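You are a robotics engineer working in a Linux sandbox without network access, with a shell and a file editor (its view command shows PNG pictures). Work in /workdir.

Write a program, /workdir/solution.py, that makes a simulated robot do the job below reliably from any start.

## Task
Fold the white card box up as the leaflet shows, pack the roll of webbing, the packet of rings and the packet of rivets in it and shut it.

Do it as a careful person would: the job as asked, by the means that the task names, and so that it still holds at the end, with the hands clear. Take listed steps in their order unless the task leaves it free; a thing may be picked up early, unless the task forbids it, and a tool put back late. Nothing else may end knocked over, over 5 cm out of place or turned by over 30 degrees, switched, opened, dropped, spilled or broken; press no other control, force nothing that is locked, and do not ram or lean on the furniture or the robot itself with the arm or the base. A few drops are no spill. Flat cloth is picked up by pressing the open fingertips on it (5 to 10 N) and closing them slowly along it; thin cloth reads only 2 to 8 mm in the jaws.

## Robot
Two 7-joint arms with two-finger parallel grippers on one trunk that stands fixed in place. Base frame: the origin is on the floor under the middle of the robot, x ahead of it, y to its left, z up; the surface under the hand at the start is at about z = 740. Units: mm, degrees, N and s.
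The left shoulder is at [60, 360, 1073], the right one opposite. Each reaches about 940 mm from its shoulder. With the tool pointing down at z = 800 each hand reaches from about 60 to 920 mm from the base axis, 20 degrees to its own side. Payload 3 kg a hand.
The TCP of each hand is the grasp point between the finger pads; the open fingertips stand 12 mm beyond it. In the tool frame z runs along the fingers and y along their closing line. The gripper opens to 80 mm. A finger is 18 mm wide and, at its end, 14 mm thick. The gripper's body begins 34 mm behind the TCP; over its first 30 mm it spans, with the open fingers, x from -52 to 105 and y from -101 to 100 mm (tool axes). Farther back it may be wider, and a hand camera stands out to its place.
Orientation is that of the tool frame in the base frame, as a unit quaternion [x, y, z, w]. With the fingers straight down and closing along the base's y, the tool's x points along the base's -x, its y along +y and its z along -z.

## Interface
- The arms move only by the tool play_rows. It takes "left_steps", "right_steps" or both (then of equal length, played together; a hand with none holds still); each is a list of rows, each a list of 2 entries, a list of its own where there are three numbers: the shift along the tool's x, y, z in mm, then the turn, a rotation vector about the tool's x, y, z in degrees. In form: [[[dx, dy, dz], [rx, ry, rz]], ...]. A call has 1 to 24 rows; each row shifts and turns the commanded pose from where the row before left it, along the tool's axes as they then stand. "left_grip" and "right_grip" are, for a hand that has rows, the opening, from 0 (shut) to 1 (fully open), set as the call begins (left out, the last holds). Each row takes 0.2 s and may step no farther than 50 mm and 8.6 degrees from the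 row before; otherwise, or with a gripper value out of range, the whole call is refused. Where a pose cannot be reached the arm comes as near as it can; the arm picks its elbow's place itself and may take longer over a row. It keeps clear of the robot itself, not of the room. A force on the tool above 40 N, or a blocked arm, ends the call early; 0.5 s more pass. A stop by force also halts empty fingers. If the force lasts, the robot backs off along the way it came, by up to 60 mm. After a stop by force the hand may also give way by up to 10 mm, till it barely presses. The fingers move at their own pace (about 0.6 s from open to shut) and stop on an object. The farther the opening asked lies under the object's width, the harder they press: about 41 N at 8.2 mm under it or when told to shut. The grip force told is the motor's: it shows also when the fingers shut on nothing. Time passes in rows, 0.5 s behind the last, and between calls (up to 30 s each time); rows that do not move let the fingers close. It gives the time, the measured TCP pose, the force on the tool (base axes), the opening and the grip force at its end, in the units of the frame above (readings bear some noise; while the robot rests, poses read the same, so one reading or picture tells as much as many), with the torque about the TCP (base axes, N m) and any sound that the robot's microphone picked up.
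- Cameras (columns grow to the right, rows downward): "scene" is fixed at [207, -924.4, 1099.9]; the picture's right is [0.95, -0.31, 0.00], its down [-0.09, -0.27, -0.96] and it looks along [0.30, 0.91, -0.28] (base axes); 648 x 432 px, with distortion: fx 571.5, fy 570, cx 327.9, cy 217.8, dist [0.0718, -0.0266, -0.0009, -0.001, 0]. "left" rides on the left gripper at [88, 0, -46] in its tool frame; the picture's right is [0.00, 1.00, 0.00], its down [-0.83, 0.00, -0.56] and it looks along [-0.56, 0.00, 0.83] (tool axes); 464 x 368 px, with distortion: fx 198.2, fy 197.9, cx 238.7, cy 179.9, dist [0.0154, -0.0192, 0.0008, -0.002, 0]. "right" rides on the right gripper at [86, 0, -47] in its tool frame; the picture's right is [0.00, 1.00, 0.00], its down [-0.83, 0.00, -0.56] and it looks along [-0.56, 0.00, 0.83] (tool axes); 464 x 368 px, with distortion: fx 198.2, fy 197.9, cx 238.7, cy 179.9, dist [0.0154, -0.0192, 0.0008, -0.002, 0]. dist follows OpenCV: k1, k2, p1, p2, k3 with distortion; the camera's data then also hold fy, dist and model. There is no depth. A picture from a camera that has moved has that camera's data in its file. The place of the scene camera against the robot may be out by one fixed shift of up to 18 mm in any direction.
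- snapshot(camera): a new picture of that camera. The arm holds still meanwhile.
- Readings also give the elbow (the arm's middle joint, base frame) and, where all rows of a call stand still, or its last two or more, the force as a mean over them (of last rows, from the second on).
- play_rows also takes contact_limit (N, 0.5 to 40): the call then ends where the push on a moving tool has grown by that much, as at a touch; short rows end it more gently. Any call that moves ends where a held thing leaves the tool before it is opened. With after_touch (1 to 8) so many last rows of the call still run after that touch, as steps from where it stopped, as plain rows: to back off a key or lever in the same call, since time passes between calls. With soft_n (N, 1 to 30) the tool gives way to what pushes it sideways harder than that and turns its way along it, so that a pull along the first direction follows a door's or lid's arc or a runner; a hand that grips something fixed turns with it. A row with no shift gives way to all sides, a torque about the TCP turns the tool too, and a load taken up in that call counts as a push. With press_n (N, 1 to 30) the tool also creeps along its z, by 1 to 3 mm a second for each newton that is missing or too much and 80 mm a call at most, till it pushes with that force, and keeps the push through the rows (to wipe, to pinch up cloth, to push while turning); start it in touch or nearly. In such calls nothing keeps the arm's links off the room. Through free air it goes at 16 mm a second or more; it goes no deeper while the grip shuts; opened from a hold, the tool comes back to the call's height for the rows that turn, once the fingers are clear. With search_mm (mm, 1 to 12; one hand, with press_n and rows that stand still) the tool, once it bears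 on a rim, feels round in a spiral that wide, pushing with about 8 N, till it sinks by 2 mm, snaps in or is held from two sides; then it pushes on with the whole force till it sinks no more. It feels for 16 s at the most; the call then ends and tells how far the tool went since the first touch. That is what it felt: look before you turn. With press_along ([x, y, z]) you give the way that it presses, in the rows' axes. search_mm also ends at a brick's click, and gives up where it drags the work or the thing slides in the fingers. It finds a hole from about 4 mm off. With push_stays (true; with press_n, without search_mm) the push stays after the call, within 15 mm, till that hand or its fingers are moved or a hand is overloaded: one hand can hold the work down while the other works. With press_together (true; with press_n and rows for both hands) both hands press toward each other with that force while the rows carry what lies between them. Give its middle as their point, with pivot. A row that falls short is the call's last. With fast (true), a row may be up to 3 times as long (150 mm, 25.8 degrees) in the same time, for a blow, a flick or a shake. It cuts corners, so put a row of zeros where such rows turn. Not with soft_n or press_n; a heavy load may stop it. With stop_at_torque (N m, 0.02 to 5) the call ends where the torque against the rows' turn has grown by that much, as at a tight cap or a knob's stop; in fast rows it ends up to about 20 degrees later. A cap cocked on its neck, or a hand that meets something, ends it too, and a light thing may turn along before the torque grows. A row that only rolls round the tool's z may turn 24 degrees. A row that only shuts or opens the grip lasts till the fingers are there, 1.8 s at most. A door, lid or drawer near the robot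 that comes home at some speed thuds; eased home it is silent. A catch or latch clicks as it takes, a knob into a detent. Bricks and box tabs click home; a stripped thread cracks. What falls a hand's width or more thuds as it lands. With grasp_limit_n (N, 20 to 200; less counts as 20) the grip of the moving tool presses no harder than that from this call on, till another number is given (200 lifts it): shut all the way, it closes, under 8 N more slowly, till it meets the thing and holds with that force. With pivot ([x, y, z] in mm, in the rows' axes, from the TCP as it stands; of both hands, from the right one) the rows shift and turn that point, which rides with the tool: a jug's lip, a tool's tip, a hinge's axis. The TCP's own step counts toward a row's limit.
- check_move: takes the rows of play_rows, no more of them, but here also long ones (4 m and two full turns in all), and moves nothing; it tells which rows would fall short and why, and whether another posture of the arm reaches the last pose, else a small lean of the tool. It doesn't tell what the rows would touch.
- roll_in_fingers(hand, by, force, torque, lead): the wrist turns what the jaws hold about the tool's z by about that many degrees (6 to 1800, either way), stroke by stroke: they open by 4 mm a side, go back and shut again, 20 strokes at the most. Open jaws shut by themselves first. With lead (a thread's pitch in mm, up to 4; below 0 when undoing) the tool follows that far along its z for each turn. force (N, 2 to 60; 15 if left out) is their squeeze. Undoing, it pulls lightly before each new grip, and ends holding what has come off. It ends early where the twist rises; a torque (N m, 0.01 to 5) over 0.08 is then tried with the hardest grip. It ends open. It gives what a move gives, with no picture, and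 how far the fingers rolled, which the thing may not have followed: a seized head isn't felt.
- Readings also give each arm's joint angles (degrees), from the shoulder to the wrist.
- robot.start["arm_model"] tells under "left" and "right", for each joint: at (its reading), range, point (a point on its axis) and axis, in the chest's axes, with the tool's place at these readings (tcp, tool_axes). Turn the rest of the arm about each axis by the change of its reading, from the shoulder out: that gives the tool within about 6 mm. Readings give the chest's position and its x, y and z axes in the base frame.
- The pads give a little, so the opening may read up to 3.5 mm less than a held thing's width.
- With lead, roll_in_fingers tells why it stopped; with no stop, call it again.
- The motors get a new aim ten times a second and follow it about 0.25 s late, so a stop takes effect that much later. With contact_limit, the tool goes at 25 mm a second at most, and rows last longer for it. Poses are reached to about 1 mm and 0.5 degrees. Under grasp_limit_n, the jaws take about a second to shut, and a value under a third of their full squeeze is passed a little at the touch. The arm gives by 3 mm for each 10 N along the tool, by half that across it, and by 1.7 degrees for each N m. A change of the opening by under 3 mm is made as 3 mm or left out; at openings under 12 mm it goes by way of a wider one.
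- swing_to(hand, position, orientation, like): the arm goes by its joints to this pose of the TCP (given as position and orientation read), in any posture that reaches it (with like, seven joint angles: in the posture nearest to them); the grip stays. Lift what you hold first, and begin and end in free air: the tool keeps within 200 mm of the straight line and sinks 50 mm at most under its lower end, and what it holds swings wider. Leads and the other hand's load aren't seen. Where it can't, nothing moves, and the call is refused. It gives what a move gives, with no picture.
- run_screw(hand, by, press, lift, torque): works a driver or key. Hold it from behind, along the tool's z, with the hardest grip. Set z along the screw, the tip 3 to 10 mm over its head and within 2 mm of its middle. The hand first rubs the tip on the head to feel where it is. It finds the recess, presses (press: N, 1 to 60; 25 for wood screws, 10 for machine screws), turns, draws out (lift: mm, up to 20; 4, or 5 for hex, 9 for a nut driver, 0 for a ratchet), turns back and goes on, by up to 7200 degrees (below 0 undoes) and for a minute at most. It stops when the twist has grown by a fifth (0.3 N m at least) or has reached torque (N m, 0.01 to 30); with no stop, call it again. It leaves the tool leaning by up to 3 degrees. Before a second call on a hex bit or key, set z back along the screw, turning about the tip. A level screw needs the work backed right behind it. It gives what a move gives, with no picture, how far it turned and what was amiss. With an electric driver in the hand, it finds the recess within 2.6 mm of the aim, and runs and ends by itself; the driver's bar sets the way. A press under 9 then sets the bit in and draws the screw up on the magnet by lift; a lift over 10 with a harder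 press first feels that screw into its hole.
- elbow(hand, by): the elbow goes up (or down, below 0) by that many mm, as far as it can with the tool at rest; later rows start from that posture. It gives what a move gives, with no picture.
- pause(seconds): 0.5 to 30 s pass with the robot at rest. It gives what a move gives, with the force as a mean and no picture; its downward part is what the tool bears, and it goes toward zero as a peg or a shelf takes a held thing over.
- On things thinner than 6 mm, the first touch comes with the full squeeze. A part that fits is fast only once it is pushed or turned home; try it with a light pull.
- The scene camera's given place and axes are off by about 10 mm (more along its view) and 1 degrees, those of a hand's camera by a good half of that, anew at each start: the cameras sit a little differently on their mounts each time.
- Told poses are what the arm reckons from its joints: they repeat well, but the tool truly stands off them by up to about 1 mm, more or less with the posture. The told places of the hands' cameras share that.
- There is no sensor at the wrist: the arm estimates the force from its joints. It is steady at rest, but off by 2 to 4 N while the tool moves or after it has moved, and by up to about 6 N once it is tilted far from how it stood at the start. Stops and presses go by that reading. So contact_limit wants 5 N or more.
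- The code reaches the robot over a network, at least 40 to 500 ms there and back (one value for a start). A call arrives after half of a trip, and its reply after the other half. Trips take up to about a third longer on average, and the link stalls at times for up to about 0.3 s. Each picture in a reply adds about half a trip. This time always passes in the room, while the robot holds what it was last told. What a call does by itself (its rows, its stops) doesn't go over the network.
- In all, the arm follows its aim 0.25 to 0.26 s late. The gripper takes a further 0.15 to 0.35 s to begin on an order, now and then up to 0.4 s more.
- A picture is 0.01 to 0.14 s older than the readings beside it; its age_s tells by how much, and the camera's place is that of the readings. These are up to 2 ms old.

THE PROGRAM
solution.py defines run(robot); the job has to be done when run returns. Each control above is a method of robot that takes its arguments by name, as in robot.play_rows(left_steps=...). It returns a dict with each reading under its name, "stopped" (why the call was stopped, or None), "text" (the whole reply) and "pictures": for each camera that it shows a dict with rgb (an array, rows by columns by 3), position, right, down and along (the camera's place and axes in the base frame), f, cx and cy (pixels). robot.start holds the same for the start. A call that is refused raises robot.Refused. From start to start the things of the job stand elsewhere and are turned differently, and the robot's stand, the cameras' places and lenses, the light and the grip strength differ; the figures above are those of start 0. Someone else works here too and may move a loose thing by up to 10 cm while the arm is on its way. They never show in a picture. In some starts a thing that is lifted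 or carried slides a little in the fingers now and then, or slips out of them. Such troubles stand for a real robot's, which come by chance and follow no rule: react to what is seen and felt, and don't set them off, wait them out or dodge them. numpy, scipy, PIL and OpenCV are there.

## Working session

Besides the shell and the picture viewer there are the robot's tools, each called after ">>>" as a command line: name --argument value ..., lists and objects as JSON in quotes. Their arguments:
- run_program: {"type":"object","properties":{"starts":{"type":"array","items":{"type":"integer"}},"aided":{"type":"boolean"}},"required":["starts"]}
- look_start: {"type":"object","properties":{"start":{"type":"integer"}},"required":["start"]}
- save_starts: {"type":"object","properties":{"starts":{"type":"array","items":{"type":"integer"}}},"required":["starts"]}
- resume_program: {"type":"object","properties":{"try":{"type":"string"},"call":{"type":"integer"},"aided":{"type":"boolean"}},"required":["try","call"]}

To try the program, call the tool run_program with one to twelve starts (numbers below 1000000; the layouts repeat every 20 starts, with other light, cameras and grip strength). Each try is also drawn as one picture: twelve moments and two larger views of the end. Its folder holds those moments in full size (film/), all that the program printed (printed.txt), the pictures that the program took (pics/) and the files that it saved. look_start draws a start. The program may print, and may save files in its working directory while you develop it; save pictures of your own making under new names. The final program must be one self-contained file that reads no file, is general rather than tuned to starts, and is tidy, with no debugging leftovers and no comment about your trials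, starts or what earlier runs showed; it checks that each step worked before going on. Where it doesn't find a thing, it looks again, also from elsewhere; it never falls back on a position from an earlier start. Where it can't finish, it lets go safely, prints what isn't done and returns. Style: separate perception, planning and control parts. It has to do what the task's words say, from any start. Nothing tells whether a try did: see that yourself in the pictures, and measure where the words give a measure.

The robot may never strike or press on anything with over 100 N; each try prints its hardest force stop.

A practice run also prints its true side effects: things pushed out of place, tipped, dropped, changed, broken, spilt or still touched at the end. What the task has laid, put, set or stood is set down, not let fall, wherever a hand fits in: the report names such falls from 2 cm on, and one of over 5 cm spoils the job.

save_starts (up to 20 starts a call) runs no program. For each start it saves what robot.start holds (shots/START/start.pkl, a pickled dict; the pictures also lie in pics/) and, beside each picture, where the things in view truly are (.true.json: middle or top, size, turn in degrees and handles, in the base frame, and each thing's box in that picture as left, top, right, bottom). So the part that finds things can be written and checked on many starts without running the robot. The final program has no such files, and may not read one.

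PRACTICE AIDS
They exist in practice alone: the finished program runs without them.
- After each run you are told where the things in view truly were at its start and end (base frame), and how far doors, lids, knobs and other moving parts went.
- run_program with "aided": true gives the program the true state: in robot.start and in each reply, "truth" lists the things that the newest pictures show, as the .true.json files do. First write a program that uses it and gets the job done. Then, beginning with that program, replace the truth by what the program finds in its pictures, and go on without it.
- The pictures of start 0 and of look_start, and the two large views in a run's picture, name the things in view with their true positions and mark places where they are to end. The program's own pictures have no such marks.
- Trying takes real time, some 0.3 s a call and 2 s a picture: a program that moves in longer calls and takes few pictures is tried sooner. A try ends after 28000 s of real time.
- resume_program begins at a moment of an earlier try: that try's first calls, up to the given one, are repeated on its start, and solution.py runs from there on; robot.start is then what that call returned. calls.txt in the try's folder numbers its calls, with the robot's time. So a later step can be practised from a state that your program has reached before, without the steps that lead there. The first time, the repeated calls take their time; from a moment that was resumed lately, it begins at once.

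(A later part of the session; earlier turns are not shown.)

View /workdir/view/a.png

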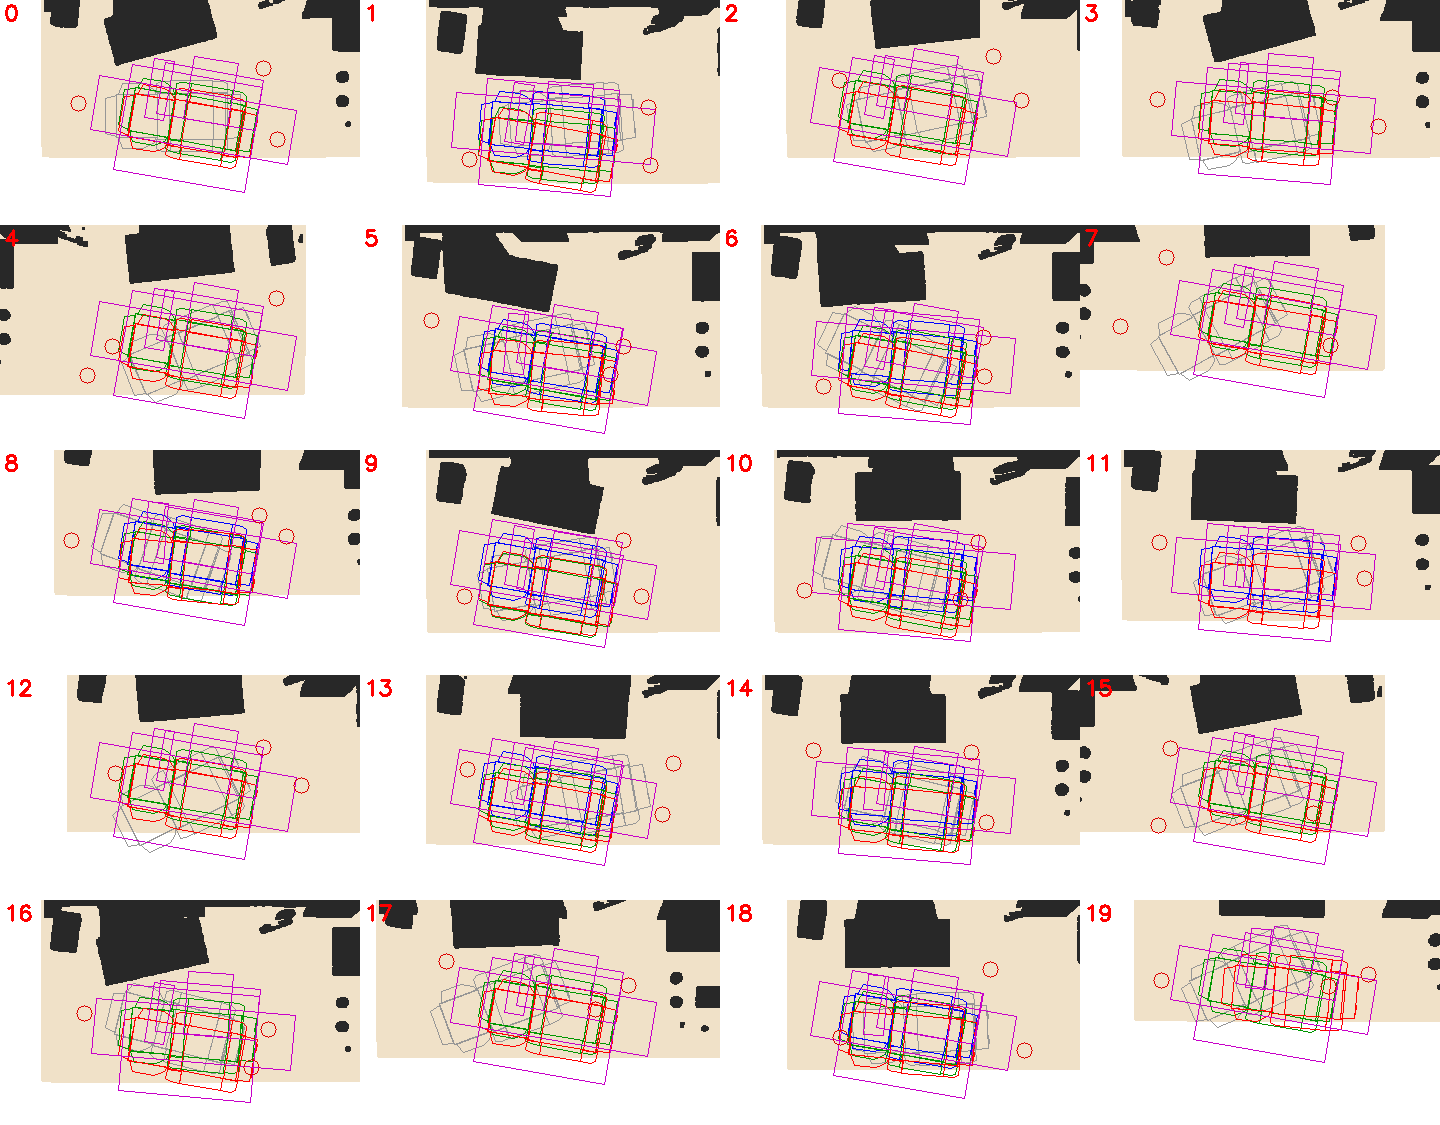

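View /workdir/runs/090_start5/film.png

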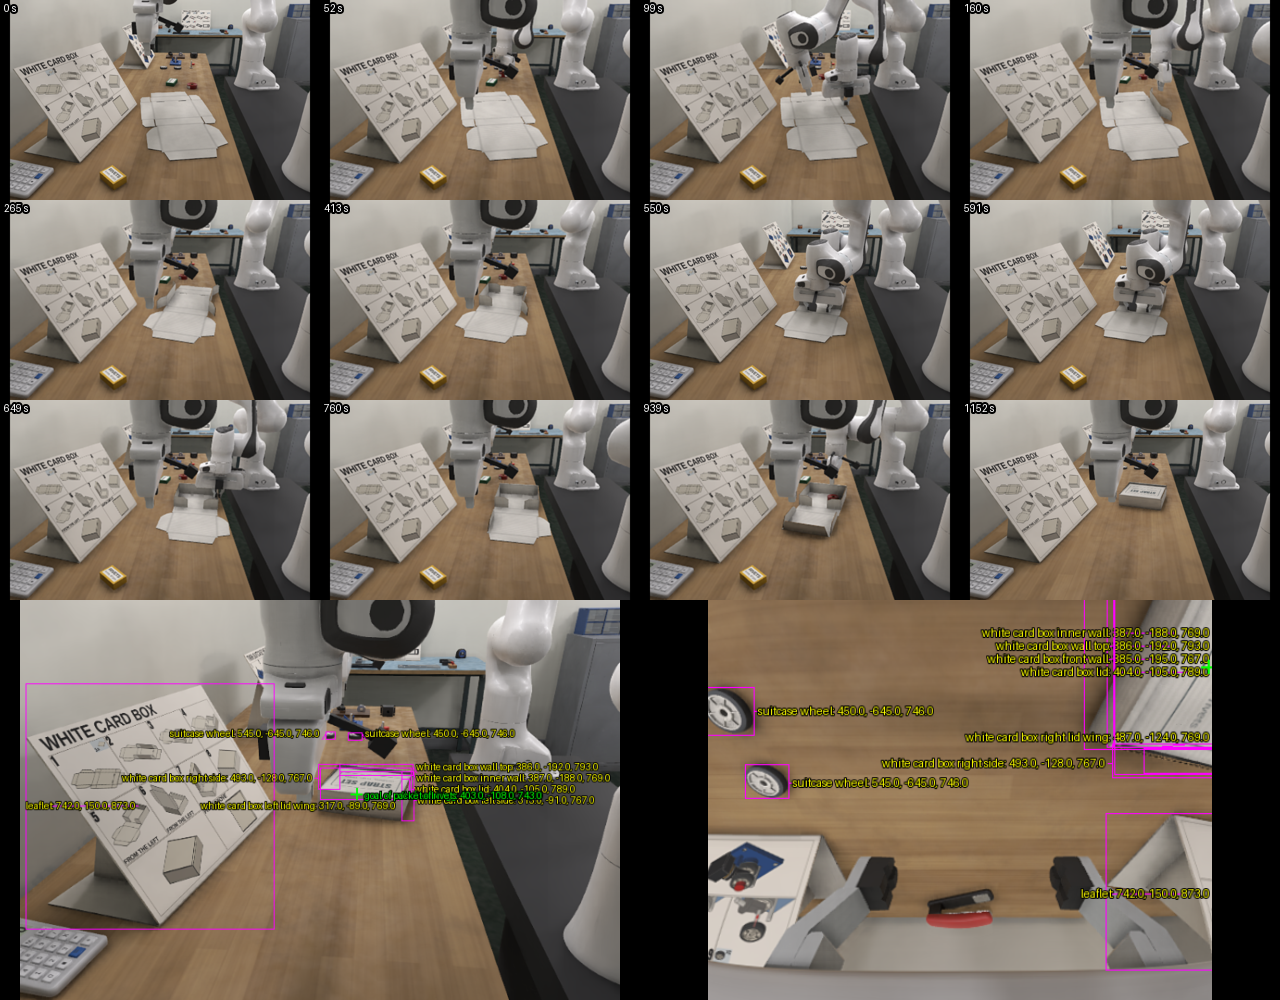

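```bash
cd /workdir; wc -l src/*; cat dev/build.sh; cat dev/d1.py; cat src/a_base.py src/b_model.py
```

```text
  143 src/a_base.py
  128 src/b_model.py
  394 src/c_percept.py
  532 src/d_plan.py
  225 src/e_control.py
  584 src/f_job.py
   36 src/g_run.py
 2042 total
#!/bin/bash
# build.sh [driver.py [checkpoint.pkl [first step]]]
cd /workdir; cat src/[a-g]_*.py > solution.py
if [ -n "$1" ]; then cat dev/harness.py dev/dl.py >> solution.py
 if [ -n "$2" ]; then python3 - "$2" >> solution.py <<'P'
import sys,pickle,zlib,base64,re
c=pickle.load(open(sys.argv[1],'rb')); c['n']=int(re.findall(r'c(\d+)\.pkl',sys.argv[1])[0])
print('STATE=',base64.b64encode(zlib.compress(pickle.dumps(c))))
P
 fi
 [ -n "$3" ] && echo "FIRST=$3" >> solution.py
 cat dev/$1 >> solution.py
fi
python3 -m py_compile solution.py
PEEK=0
def run(robot):
    j=begin(robot); plan=steps(j)
    for name,action in plan[globals().get('FIRST',0):]:
        note('==',name); t=time.time()
        try: action()
        except (GiveUp,Trouble) as e: say('END',name,type(e).__name__,e); break
        if name.startswith('finding'): checkpoint(j); f=j.box.frame; note('found',np.array([f.x,f.y,f.yaw]),[(w.x,w.y,w.yaw) for w in j.stations.values()],'mirror',j.rig.mirror)
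    else: say('DONE')
    j.withdraw()
"""Fold a card mailer box, pack three things in it and shut it.

Everything is reckoned in the work frame: the base frame with z counted from the table, mirrored
when needed so that the lid lies on the side of the hand called LEFT.  A hand's pose is the vector
[x, y, z, turn, lean_x, lean_y]: the TCP, the bearing of the tool's x (the camera's side) and the
lean of the hand's back.  Units are mm, degrees and N.
"""
import re
from dataclasses import dataclass, field, replace

import cv2
import numpy as np
from scipy import ndimage
from scipy.optimize import least_squares
from scipy.spatial.transform import Rotation

# ======================================================================================
# Geometry
# ======================================================================================

LEFT, RIGHT = "left", "right"
HANDS = (LEFT, RIGHT)
TABLE_Z = 740.0
TIP = np.array([0.0, 0.0, 12.0])
FINGER_WIDTH, FINGER_THICKNESS, WIDE_OPEN = 18.0, 14.0, 80.0
SHOULDER = {LEFT: np.array([60.0, 360.0]), RIGHT: np.array([60.0, -360.0])}
SHOULDER_HEIGHT, WRIST_BEHIND_TCP = 333.0, 207.0
LEAST_TURN = {LEFT: -80.0, RIGHT: 80.0}


def sin(degrees):
    return np.sin(np.radians(degrees))


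def cos(degrees):
    return np.cos(np.radians(degrees))


def heading(degrees):
    return np.array([cos(degrees), sin(degrees)])


def bearing(vector):
    return np.degrees(np.arctan2(vector[1], vector[0]))


def unit(vector):
    return np.asarray(vector, float) / np.linalg.norm(vector)


def wrap(degrees, period=360.0):
    return (degrees + period / 2) % period - period / 2


def rotation(vector):
    return Rotation.from_rotvec(np.radians(vector)).as_matrix()


def attitude(pose):
    """The tool's axes, as columns, at a pose."""
    turn, lean_x, lean_y = pose[3:]
    return rotation([-lean_y, lean_x, 0]) @ rotation([0, 0, turn - 180]) @ np.diag([-1.0, 1, -1])


def tool_point(pose, point=TIP):
    return pose[:3] + attitude(pose) @ point


def shifted(pose, shift):
    return pose + np.r_[shift, 0, 0, 0]


def at_height(pose, z):
    return np.r_[pose[:2], z, pose[3:]]


def densify(ways, mm, degrees):
    """Cut ways of equal length, each beginning where its hand stands, into short steps that keep pace."""
    moments = np.swapaxes(ways, 0, 1)
    poses = []
    for start, step in zip(moments, np.diff(moments, axis=0)):
        size = max(np.linalg.norm(step[:, :3], axis=1).max() / mm, 1.05 * np.linalg.norm(step[:, 3:], axis=1).max() / degrees)
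        count = max(1, int(np.ceil(size - 1e-6)))
        poses += [start + step * k / count for k in range(1, count + 1)]
    return np.swapaxes(poses, 0, 1)


def other(hand):
    return LEFT if hand == RIGHT else RIGHT


def turn_for(hand, direction):
    """The wrist turn that gives this bearing within the hand's range."""
    return LEAST_TURN[hand] + (direction - LEAST_TURN[hand]) % 360


@dataclass(frozen=True)
class Frame:
    """A place on or over the table and a turn about the vertical."""
    x: float = 0.0
    y: float = 0.0
    yaw: float = 0.0
    z: float = 0.0

    @property
    def origin(self):
        return np.array([self.x, self.y, self.z])

    @property
    def axes(self):
        return rotation([0, 0, self.yaw])

    def to_work(self, points):
        points = np.asarray(points, float)
        n = points.shape[-1]
        return points @ self.axes[:n, :n].T + self.origin[:n]

    def to_local(self, points):
        points = np.asarray(points, float)
        n = points.shape[-1]
        return (points - self.origin[:n]) @ self.axes[:n, :n]

    def distance(self, frame):
        return np.linalg.norm(self.origin - frame.origin)

    def carry(self, inner):
        """A frame that is given within this one, in work coordinates."""
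        x, y, z = self.to_work(inner.origin)
        return Frame(x, y, self.yaw + inner.yaw, z)

    def pose(self, place, turn, lean=(0, 0), point=TIP):
        """The hand's pose that puts a point of the tool at a place, all given in this frame."""
        pose = np.r_[0, 0, 0, turn + self.yaw, self.axes[:2, :2] @ np.asarray(lean, float)]
        pose[:3] = self.to_work(place) - attitude(pose) @ np.asarray(point, float)
        return pose


class Trouble(Exception):
    """A step did not go as planned; it may be tried again after a new look."""


class GiveUp(Exception):
    """The job cannot be finished."""


# ======================================================================================
# The box and the things to pack
# ======================================================================================
# The box's own frame has its origin under the middle of the base and y toward the lid; +x is the
# side far from the robot.  A crease's angle is 0 while flat and 90 in the finished box.

CARD = 2.8
FAR, NEAR = 1, -1
WALL_DEPTH, RIM_DEPTH, INNER_DEPTH, LID_DEPTH, TUCK_DEPTH = 51.0, 7.0, 50.0, 163.0, 42.5
SIDE_HINGE, EAR_HINGE, WING_HINGE = 91.5, 83.2, 87.0
FRONT_HINGE, BACK_HINGE = -86.6, 86.6
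RIM_HINGE = FRONT_HINGE - WALL_DEPTH
INNER_HINGE = RIM_HINGE - RIM_DEPTH
LID_HINGE = BACK_HINGE + WALL_DEPTH
FLAP_HINGE = LID_HINGE + LID_DEPTH
WALL_TOP, DOUBLE_WALL = 54.0, 9.5
SHUT = {"back wall": 88.0, "lid": 92.0, "flap": 88.0}


def part(sign, name):
    return ("far " if sign == FAR else "near ") + name


@dataclass(frozen=True)
class Panel:
    parent: str
    hinge: tuple
    axis: tuple
    outline: list


def cut_pattern():
    def whole(half):
        return half + [(-x, y) for x, y in reversed(half)]

    def strip(parent, hinge, end, root_width, end_width):
        return Panel(parent, (0, hinge), (np.sign(end - hinge), 0), whole([(root_width, hinge), (end_width, end)]))

    panels = {
        "base": strip("", FRONT_HINGE, BACK_HINGE, SIDE_HINGE, SIDE_HINGE),
        "front wall": strip("base", FRONT_HINGE, RIM_HINGE, 93, 93),
        "rim": strip("front wall", RIM_HINGE, INNER_HINGE, 90, 90),
        "inner wall": strip("rim", INNER_HINGE, INNER_HINGE - INNER_DEPTH, 88.3, 85.8),
        "back wall": strip("base", BACK_HINGE, LID_HINGE, 92, 92),
        "lid": strip("back wall", LID_HINGE, FLAP_HINGE, WING_HINGE, WING_HINGE),
        "flap": strip("lid", FLAP_HINGE, FLAP_HINGE + TUCK_DEPTH, 81.5, 70.2),
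    }
    for sign in (FAR, NEAR):
        side = part(sign, "side")
        for name, parent, hinge, axis, outline in (
            ("side", "base", (sign * SIDE_HINGE, 0), (0, -sign),
             [(SIDE_HINGE, -83.2), (142.6, -83.2), (142.6, 83.2), (SIDE_HINGE, 83.2)]),
            ("front ear", side, (0, -EAR_HINGE), (-1, 0),
             [(94, -144.3), (131, -144.3), (140.6, -124.6), (140.6, -83.2), (94, -83.2)]),
            ("back ear", side, (0, EAR_HINGE), (1, 0),
             [(94, 83.2), (140.6, 83.2), (140.6, 120.4), (131, 140.6), (94, 140.6)]),
            ("wing", "lid", (sign * WING_HINGE, 0), (0, -sign),
             [(87, 143.4), (104, 150), (118, 167.4), (129.6, 191.4), (129.6, 276.4), (87, 293.4)]),
            ("tab", "inner wall", (0, 0), (1, 0), [(33, -197.5), (67, -197.5), (67, -194.6), (33, -194.6)]),
        ):
            panels[part(sign, name)] = Panel(parent, hinge, axis, [(sign * x, y) for x, y in outline])
    return panels


PANELS = cut_pattern()


@dataclass(frozen=True)
class Box:
    """Where the box lies and how far each crease is folded."""
    frame: Frame
    angles: dict = field(default_factory=dict)

    def angle(self, name):
        return self.angles.get(name, 0.0)

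    def bent(self, angles):
        return Box(self.frame, {**self.angles, **angles})

    def placements(self):
        """For each panel the turn and shift that take flat-card points into the work frame."""
        placed = {"": (self.frame.axes, self.frame.origin)}
        for name, panel in PANELS.items():
            turn, shift = placed[panel.parent]
            if self.angle(name):
                fold = rotation(np.r_[panel.axis, 0] * self.angle(name))
                hinge = np.r_[panel.hinge, CARD / 2]
                turn, shift = turn @ fold, turn @ (hinge - fold @ hinge) + shift
            placed[name] = turn, shift
        return placed

    def slabs(self):
        """For each panel the corners of its two faces."""
        placed = self.placements()
        return {name: np.array([[(x, y, z) for x, y in panel.outline] for z in (0, CARD)]) @ placed[name][0].T
                + placed[name][1] for name, panel in PANELS.items()}


@dataclass(frozen=True)
class Goods:
    """A thing to pack: its size, its colour against the table's wood and its berth in the box."""
    name: str
    length: float
    width: float
    height: float
    round: bool
    hue: tuple
    berth: Frame

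    @property
    def radius(self):
        return np.linalg.norm(self.corners()[:, :2], axis=1).max()

    def corners(self):
        if self.round:
            ring = [(self.length / 2 * cos(a), self.width / 2 * sin(a)) for a in range(0, 360, 15)]
        else:
            ring = [(a * self.length / 2, b * self.width / 2) for a, b in ((1, 1), (-1, 1), (-1, -1), (1, -1))]
        return np.array([(x, y, z) for z in (0, self.height) for x, y in ring])


GOODS = (
    Goods("roll of webbing", 52, 52, 20, True, (0.65, 0.26), Frame(-40, -9)),
    Goods("packet of rings", 80, 46, 20, False, (-0.6, 0.0), Frame(0, 52)),
    Goods("packet of rivets", 62, 40, 20, False, (0.08, -0.83), Frame(38, -22)),
)
```

```bash
cd /workdir; cat src/c_percept.py
```

```text
# ======================================================================================
# Perception
# ======================================================================================

USUAL_WOOD = np.array([0.23, -0.33, 4.7])
CARD_HUE = np.array([-0.2, 0.3])
SHADOW = -0.45


class View:
    """A hand camera's picture, freed of lens distortion, with the camera placed in the work frame.

    `mount` holds the camera's shift (mm) and turn (degrees) against its told place, in its own
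    axes, and how far bright things bloom in its pictures (pixels).
    """

    def __init__(self, picture, hand_pose, gap, mirror, mount):
        flip = np.array([1.0, mirror, 1.0])
        self.told_place = (np.asarray(picture["position"]) - [0, 0, TABLE_Z]) * flip
        self.told_axes = np.array([picture[k] for k in ("right", "down", "along")]).T * flip[:, None]
        self.mount = mount
        self.hand_pose = hand_pose
        self.focus = np.array([picture["f"], picture.get("fy", picture["f"])])
        self.centre = np.array([picture["cx"], picture["cy"]])
        lens = np.array([[self.focus[0], 0, self.centre[0]], [0, self.focus[1], self.centre[1]], [0, 0, 1]])
        self.shape = picture["rgb"].shape[:2]
        maps = cv2.initUndistortRectifyMap(lens, np.asarray(picture.get("dist", np.zeros(5)), float), None, lens,
                                           self.shape[::-1], cv2.CV_32FC1)
        self.rgb = cv2.remap(picture["rgb"].astype(np.float32), *maps, cv2.INTER_CUBIC).clip(0, 255)
        inside = cv2.remap(np.ones(self.shape, np.uint8), *maps, cv2.INTER_NEAREST)
        inside = cv2.erode(inside, np.ones((7, 7), np.uint8), borderValue=0)
        self.usable = (inside > 0) & ~self._own_hand(hand_pose, gap)
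        self._colours()

    def _own_hand(self, pose, gap):
        half = gap / 2
        pieces = [[(x, s * y, z) for x in (-10, 10) for y, z in ((half - 2, 13), (half + 15, 13), (half - 2, -34), (half + 29, -34))]
                  for s in (-1, 1)]
        pieces.append([(x, y, -34) for x in (-30, 33) for y in (-100, 100)])
        mask = np.zeros(self.shape, np.uint8)
        for piece in pieces:
            pixels = self.project(pose[:3] + np.array(piece) @ attitude(pose).T)
            cv2.fillConvexPoly(mask, cv2.convexHull(pixels.round().astype(np.int32)), 1)
        return cv2.dilate(mask, np.ones((31, 31), np.uint8)) > 0

    def _colours(self):
        """Hue and brightness against the table's wood, which takes out the camera's colour cast."""
        red, green, blue = np.log(cv2.GaussianBlur(self.rgb, (0, 0), 0.7) + 4).transpose(2, 0, 1)
        colour = np.dstack([red - green, blue - green, green])
        woody = self.usable & (abs(colour[..., 0] - 0.25) < 0.15) & (abs(colour[..., 1] + 0.38) < 0.17) & (green > 3.8)
        colour -= np.median(colour[woody], axis=0) if woody.sum() > 1000 else USUAL_WOOD
        self.hue, self.light = colour[..., :2], colour[..., 2]
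        toward_card = self.hue @ CARD_HUE / (CARD_HUE @ CARD_HUE)
        off_line = np.linalg.norm(self.hue - toward_card.clip(0, 1.3)[..., None] * CARD_HUE, axis=2)
        self.card = toward_card.clip(0, 1) * (off_line < 0.15) * (self.light > SHADOW)
        self.wood = (np.linalg.norm(self.hue / [0.09, 0.14], axis=2) < 1) & (self.light > -0.9)

    def mirror(self):
        self.told_place = self.told_place * [1, -1, 1]
        self.told_axes = self.told_axes * [[1], [-1], [1]]

    def camera(self, mount=None):
        mount = self.mount if mount is None else mount
        return self.told_place + self.told_axes @ mount[:3], self.told_axes @ rotation(mount[3:6])

    def project(self, points, mount=None):
        place, axes = self.camera(mount)
        local = (np.asarray(points, float) - place) @ axes
        return local[..., :2] / np.maximum(local[..., 2:], 5.0) * self.focus + self.centre

    def rays(self, pixels):
        return np.c_[(np.asarray(pixels, float) - self.centre) / self.focus, np.ones(len(pixels))] @ self.camera()[1].T

    def on_plane(self, pixels, z):
        place, rays = self.camera()[0], self.rays(pixels)
        return place + rays * ((z - place[2]) / np.minimum(rays[:, 2], -0.05))[:, None]

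    def cover(self, slabs):
        """Which pixels the given convex slabs hide."""
        mask = np.zeros(self.shape, np.uint8)
        for corners in slabs:
            pixels = self.project(corners.reshape(-1, 3)).clip(-2e4, 2e4)
            cv2.fillConvexPoly(mask, cv2.convexHull((pixels * 16).round().astype(np.int32)), 1, shift=4)
        return mask


def sample(image, pixels, order=1):
    return ndimage.map_coordinates(image, [pixels[..., 1], pixels[..., 0]], order=order,
                                   output=np.float32 if order else None)


def edge_points(outline, spacing=5.0):
    """Points along the edges of a panel's two faces, and the edges' directions there."""
    points, tangents = [], []
    corners = np.array(outline, float)
    for a, b in zip(corners, np.roll(corners, -1, axis=0)):
        length = np.linalg.norm(b - a)
        for along in np.arange(3.0, length - 2.0, spacing):
            for z in (0.0, CARD):
                points.append([*(a + (b - a) * along / length), z])
                tangents.append([*(b - a) / length, 0.0])
    return np.array(points), np.array(tangents)


EDGES = {name: edge_points(panel.outline) for name, panel in PANELS.items()}
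EDGE_PANEL = np.concatenate([[name] * len(points) for name, (points, _) in EDGES.items()])


def bounding_planes(name):
    """The outward normals and offsets of a flat panel's surfaces, and which are white: cut edges are brown."""
    corners = np.array(PANELS[name].outline, float)
    middles = (corners + np.roll(corners, -1, axis=0)) / 2
    normals = np.array([unit(side[::-1] * [1, -1]) for side in middles - corners])
    normals *= np.sign(((middles - corners.mean(axis=0)) * normals).sum(axis=1))[:, None]
    creased = [any(cv2.pointPolygonTest(np.float32(panel.outline), tuple(middle), True) > -0.3
                   for neighbour, panel in PANELS.items() if neighbour != name and "tab" not in neighbour) for middle in middles]
    return (np.vstack([np.c_[normals, np.zeros(len(normals))], [0, 0, -1], [0, 0, 1]]),
            np.r_[(middles * normals).sum(axis=1), 0, CARD], np.array(creased + [True, True]))


PLANES = {name: bounding_planes(name) for name in PANELS}


def shows_white(view, box, pixels):
    """Whether the rays through these pixels meet a white surface of the box first."""
    place, rays, placed = view.camera()[0], view.rays(pixels), box.placements()
    nearest, white = np.full(len(rays), np.inf), np.zeros(len(rays), bool)
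    for name, (normals, offsets, colours) in PLANES.items():
        turn, shift = placed[name]
        normals = normals @ turn.T
        slope = normals @ rays.T + 1e-12
        reach = (offsets + normals @ (shift - place))[:, None] / slope
        entries = np.where(slope < 0, reach, -np.inf)
        entry = entries.max(axis=0)
        hit = (entry < np.where(slope > 0, reach, np.inf).min(axis=0)) & (entry < nearest)
        nearest[hit], white[hit] = entry[hit], colours[entries[:, hit].argmax(axis=0)]
    return white


def placed_edges(box):
    placed = box.placements()
    points = np.vstack([EDGES[name][0] @ placed[name][0].T + placed[name][1] for name in PANELS])
    tangents = np.vstack([EDGES[name][1] @ placed[name][0].T for name in PANELS])
    return points, tangents


@dataclass
class Matches:
    """Points of the box's outline in a view, and where the picture has that outline."""
    view: View
    index: np.ndarray
    normals: np.ndarray
    found: np.ndarray
    expected: int

    def errors(self, points, mount):
        return ((self.view.project(points[self.index], mount) - self.found) * self.normals).sum(axis=1) + mount[6]


def match_outline(view, box, reach, panels=PANELS):
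    """Look, within `reach` pixels, for the places where the white of these panels should end."""
    index = np.flatnonzero(np.isin(EDGE_PANEL, list(panels)))
    points, tangents = (values[index] for values in placed_edges(box))
    pixels = view.project(points)
    along = view.project(points + tangents) - pixels
    size = np.linalg.norm(along, axis=1)
    normals = along[:, ::-1] * [1, -1] / np.maximum(size, 1e-6)[:, None]
    white = np.array([shows_white(view, box, pixels + distance * normals) for distance in (-2.2, -1.2, -0.3, 0.3, 1.2, 2.2)])
    backward = white[3]
    normals[backward] *= -1
    white[:, backward] = white[::-1, backward]
    keep = white[:3].all(axis=0) & ~white[3:5].any(axis=0) & (size > 0.15)
    for distance in (-reach, reach):
        keep &= sample(view.usable, pixels + distance * normals, 0)
    index, pixels, normals = index[keep], pixels[keep], normals[keep]

    steps = np.arange(-reach - 1.0, reach + 1.01, 0.5)
    profile = sample(view.rgb[..., 2], pixels[:, None] + steps[:, None] * normals[:, None])
    drop = profile[:, :-3] - profile[:, 3:]
    best = drop[:, 1:-1].argmax(axis=1) + 1
    rows = np.arange(len(index))
    before, peak, after = (drop[rows, best + k] for k in (-1, 0, 1))
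    offset = steps[best] + 0.75 + 0.25 * (after - before) / np.maximum(2 * peak - before - after, 1e-3)
    good = (peak > 0.14 * profile[rows, best]) & (peak >= before) & (peak >= after)
    good &= sample(view.card, pixels + (offset - 2.5)[:, None] * normals) > 0.4
    found = pixels + offset[:, None] * normals
    lit = sample(view.light, pixels - 2.5 * normals) > SHADOW
    return Matches(view, index[good], normals[good], found[good], int((lit | good).sum()))


def fit_box(views, box, creases=(), panels=PANELS, mounts=(), reaches=(6, 3, 2)):
    """Fit the box's place, the named creases and the given camera mounts to its outline.

    The mounts are changed in place.  Gives the box and the share of its outline that agrees.
    """
    def unpack(values):
        fitted = Box(Frame(*values[:3]), {**box.angles, **dict(zip(creases, values[3:]))})
        return fitted, {id(m): v for m, v in zip(mounts, values[3 + len(creases):].reshape(-1, 7))}

    def errors(values):
        fitted, trial = unpack(values)
        points = placed_edges(fitted)[0]
        return np.concatenate([m.errors(points, trial.get(id(m.view.mount), m.view.mount)) for m in matches])

    values = np.r_[box.frame.x, box.frame.y, box.frame.yaw, [box.angle(c) for c in creases], np.ravel(mounts)]
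    prior = np.r_[values[:3 + len(creases)], np.zeros(7 * len(mounts))]
    spread = np.r_[20, 20, 10, [10] * len(creases), [6, 6, 6, 0.6, 0.6, 0.6, 0.3] * len(mounts)]
    for reach in reaches:
        matches = [match_outline(view, unpack(values)[0], reach, panels) for view in views]
        if sum(len(m.index) for m in matches) < 20:
            return box, 0.0

        def cost(trial, scale=reach / 4):
            error = errors(trial)
            return np.r_[np.sign(error) * scale * np.sqrt(np.log1p((error / scale) ** 2)), (trial - prior) / spread]

        values = least_squares(cost, values, x_scale=spread, max_nfev=12).x
        for mount in mounts:
            mount[:] = unpack(values)[1][id(mount)]
    return unpack(values)[0], float((abs(errors(values)) < 1.0).sum() / sum(m.expected for m in matches))


class TableMap:
    """The table from above in square cells: where card, bare wood and other things were seen."""
    CELL = 4.0
    LOW, HIGH = np.array([60.0, -800.0]), np.array([1160.0, 800.0])

    def __init__(self, views):
        xs, ys = (np.arange(a, b, self.CELL) for a, b in zip(self.LOW, self.HIGH))
        self.points = np.stack(np.meshgrid(xs, ys, [0.0], indexing="ij"), axis=-1)[:, :, 0]
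        seen, card = np.zeros((2, len(xs), len(ys)), np.float32)
        self.wood = np.zeros(seen.shape, bool)
        for view in views:
            pixels = view.project(self.points)
            usable = sample(view.usable, pixels, 0)
            seen += usable
            card += usable * sample(view.card, pixels)
            self.wood |= usable & sample(view.wood, pixels, 0)
        self.seen = seen > 0
        self.card = card / np.maximum(seen, 1)

    def cells(self, points):
        """Columns and rows, as OpenCV counts them, of points on the table."""
        return ((np.asarray(points)[..., :2] - self.LOW) / self.CELL)[..., ::-1]

    def footprint(self, bodies):
        mask = np.zeros(self.wood.shape, np.uint8)
        for corners in bodies:
            cells = self.cells(np.reshape(corners, (-1, np.shape(corners)[-1])))
            cv2.fillConvexPoly(mask, cv2.convexHull((cells * 16).round().astype(np.int32)), 1, shift=4)
        return mask > 0


def find_box(views, angles=None, yaws=range(0, 360, 4)):
    """Search the whole table for the box; its place is then good to about a centimetre."""
    table = TableMap(views)
    half = 90
    evidence = np.pad((table.card - 0.5) * table.seen, half).astype(np.float32)
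    best = (-np.inf, None)
    for yaw in yaws:
        shape = np.zeros((2 * half + 1, 2 * half + 1), np.uint8)
        for corners in Box(Frame(0, 0, yaw), angles or {}).slabs().values():
            cells = corners.reshape(-1, 3)[:, 1::-1] / table.CELL + half
            cv2.fillConvexPoly(shape, cv2.convexHull(cells.round().astype(np.int32)), 1)
        rim = cv2.dilate(shape, np.ones((9, 9), np.uint8)) - shape
        score = cv2.matchTemplate(evidence, (shape / shape.sum() - rim / rim.sum()).astype(np.float32), cv2.TM_CCORR)
        cell = np.unravel_index(score.argmax(), score.shape)
        best = max(best, (score[cell], Frame(*table.points[cell][:2], wrap(yaw))), key=lambda pair: pair[0])
    return Box(best[1], angles or {}) if best[0] > 0.5 else None


def family(names):
    """The named panels and all that hang on them."""
    found = list(names)
    for name, panel in PANELS.items():
        if panel.parent in found and name not in found:
            found.append(name)
    return found


def best_guess(view, box, guesses):
    """The box with that set of crease angles which best explains both the white area and the cut edges."""
    evidence = (view.card - 0.5) * view.usable

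    def score(bent):
        edges = match_outline(view, bent, 2, family(guesses[0]))
        return (evidence * view.cover(bent.slabs().values())).sum() + 3 * len(edges.index) - edges.expected

    return max((box.bent(guess) for guess in guesses), key=score)


def track_box(view, box, unknowns):
    """The box, followed from where it was last known, or None.  Each unknown lists guesses at some creases' angles."""
    changed = list({name: None for guesses in unknowns for name in guesses[0]})
    steady = [name for name in PANELS if name not in family(changed)]
    fitted, agreed = fit_box([view], box, panels=steady, reaches=(10, 5, 3))
    if agreed < 0.5:
        found = find_box([view], box.angles, box.frame.yaw + np.arange(-48, 49, 4))
        if found:
            fitted, agreed = fit_box([view], found, panels=steady, reaches=(14, 8, 5, 3))
    if agreed < 0.5:
        return None
    for guesses in unknowns:
        fitted = best_guess(view, fitted, guesses)
    return fit_box([view], fitted, creases=changed, reaches=(4, 2))[0]


def fit_shut(view, box):
    """The box as it lies, if the view shows it with its lid down; shutting may have pushed it forward."""
    shut = box.bent(SHUT)
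    fitted, agreed = max((fit_box([view], replace(shut, frame=shut.frame.carry(Frame(0, shift))), reaches=(4, 2))
                          for shift in range(-20, 6, 5)), key=lambda fit: fit[1])
    note('fit_shut', agreed)
    return fitted if agreed > 0.6 else None


@dataclass(frozen=True)
class Sighting:
    """One of the goods as it lies: `goods` has the size it shows that way up."""
    goods: Goods
    frame: Frame
    misfit: float

    def corners(self):
        return self.frame.to_work(self.goods.corners())


def ways_up(goods):
    on_edge = replace(goods, width=goods.height, height=goods.width, round=False)
    return (goods, on_edge) if goods.round else (goods, on_edge, replace(on_edge, length=goods.width, height=goods.length))


def colour_masks(view, goods):
    """The pixels of the thing's colour, and these with the ones that glare has washed out."""
    hue = np.array(goods.hue)
    strength = view.hue @ hue / (hue @ hue)
    off_hue = np.linalg.norm(view.hue - strength[..., None] * hue, axis=2)
    greenish = hue[0] < 0
    lit = view.light > (-1.0 if greenish else -1.8)
    colour = lit & (strength > (0.55 if greenish else 0.3)) & (off_hue < 0.3)
    across = CARD_HUE[::-1] * [1, -1]
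    return [colour, colour | (lit & (view.hue @ across / (hue @ across) > 0.15))]


def rides_along(goods, before, after):
    """Whether the thing between the fingers has kept its place in the picture while the hand moved."""
    near = before.cover([before.hand_pose[:3] + goods.corners() * [1.6, 1.6, 3] - [0, 0, 40]]) > 0
    first, second = (colour_masks(view, goods)[0] & near for view in (before, after))
    note('rides', round((first & second).sum() / max(1, (first | second).sum()), 2), first.sum())
    return (first & second).sum() > 0.72 * max(200, (first | second).sum())


def coloured_patches(view, goods):
    """Whole patches of the thing's colour, with the white label on them."""
    masks = colour_masks(view, goods)
    colour = masks[0]
    if not goods.round:
        _, labels, stats, _ = cv2.connectedComponentsWithStats((view.card > 0.45).astype(np.uint8), connectivity=4)
        label_size = 1.4 * goods.length * view.focus[0] / (view.camera()[0][2] - goods.height)
        masks[0] = colour | (stats[:, 2:4].max(axis=1) < label_size)[labels]
    border = cv2.dilate((~view.usable).astype(np.uint8), np.ones((3, 3), np.uint8)) > 0
    for mask in masks:
        mask = cv2.morphologyEx((mask & view.usable).astype(np.uint8), cv2.MORPH_CLOSE, np.ones((5, 5), np.uint8))
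        _, labels, stats, _ = cv2.connectedComponentsWithStats(mask)
        for label in np.flatnonzero((stats[:, 4] > 60) & (stats[:, 4] < 25000)):
            patch = labels == label
            if (patch & border).sum() <= 3 and colour[patch].mean() > 0.06:
                yield patch


def find_goods(view, goods, floor=0.0):
    """The patch of the thing's colour that has its shape, or None."""
    directions = np.array([(cos(a), sin(a)) for a in range(0, 360, 10)])
    best = None
    for patch in coloured_patches(view, goods):
        hull = cv2.convexHull(np.argwhere(patch)[:, ::-1].astype(np.float32))[:, 0]
        outline = view.on_plane(hull, floor + goods.height)[:, :2]
        if not 0.6 * goods.length < np.linalg.norm(np.ptp(outline, axis=0)) < 3 * goods.length:
            continue
        reach = (hull @ directions.T).max(axis=0)
        scale = np.linalg.norm(view.camera()[0] - np.r_[outline.mean(axis=0), floor]) / view.focus[0]
        for rank, shape in enumerate(ways_up(goods)):
            def errors(values):
                corners = Frame(*values[:3]).to_work(shape.corners()) + [0, 0, floor]
                return np.r_[(view.project(corners) @ directions.T).max(axis=0) + values[3] - reach, values[3]]

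            for yaw in (0,) if shape.round else (0, 60, 120):
                fit = least_squares(errors, [*outline.mean(axis=0), yaw, 0], loss="soft_l1", max_nfev=20)
                misfit = np.sqrt(np.mean(fit.fun ** 2)) * scale + (0.8 if rank else 0.0)
                if misfit < 1.5 + scale and (best is None or misfit < best.misfit):
                    best = Sighting(shape, Frame(*fit.x[:3]), misfit)
    return best
```

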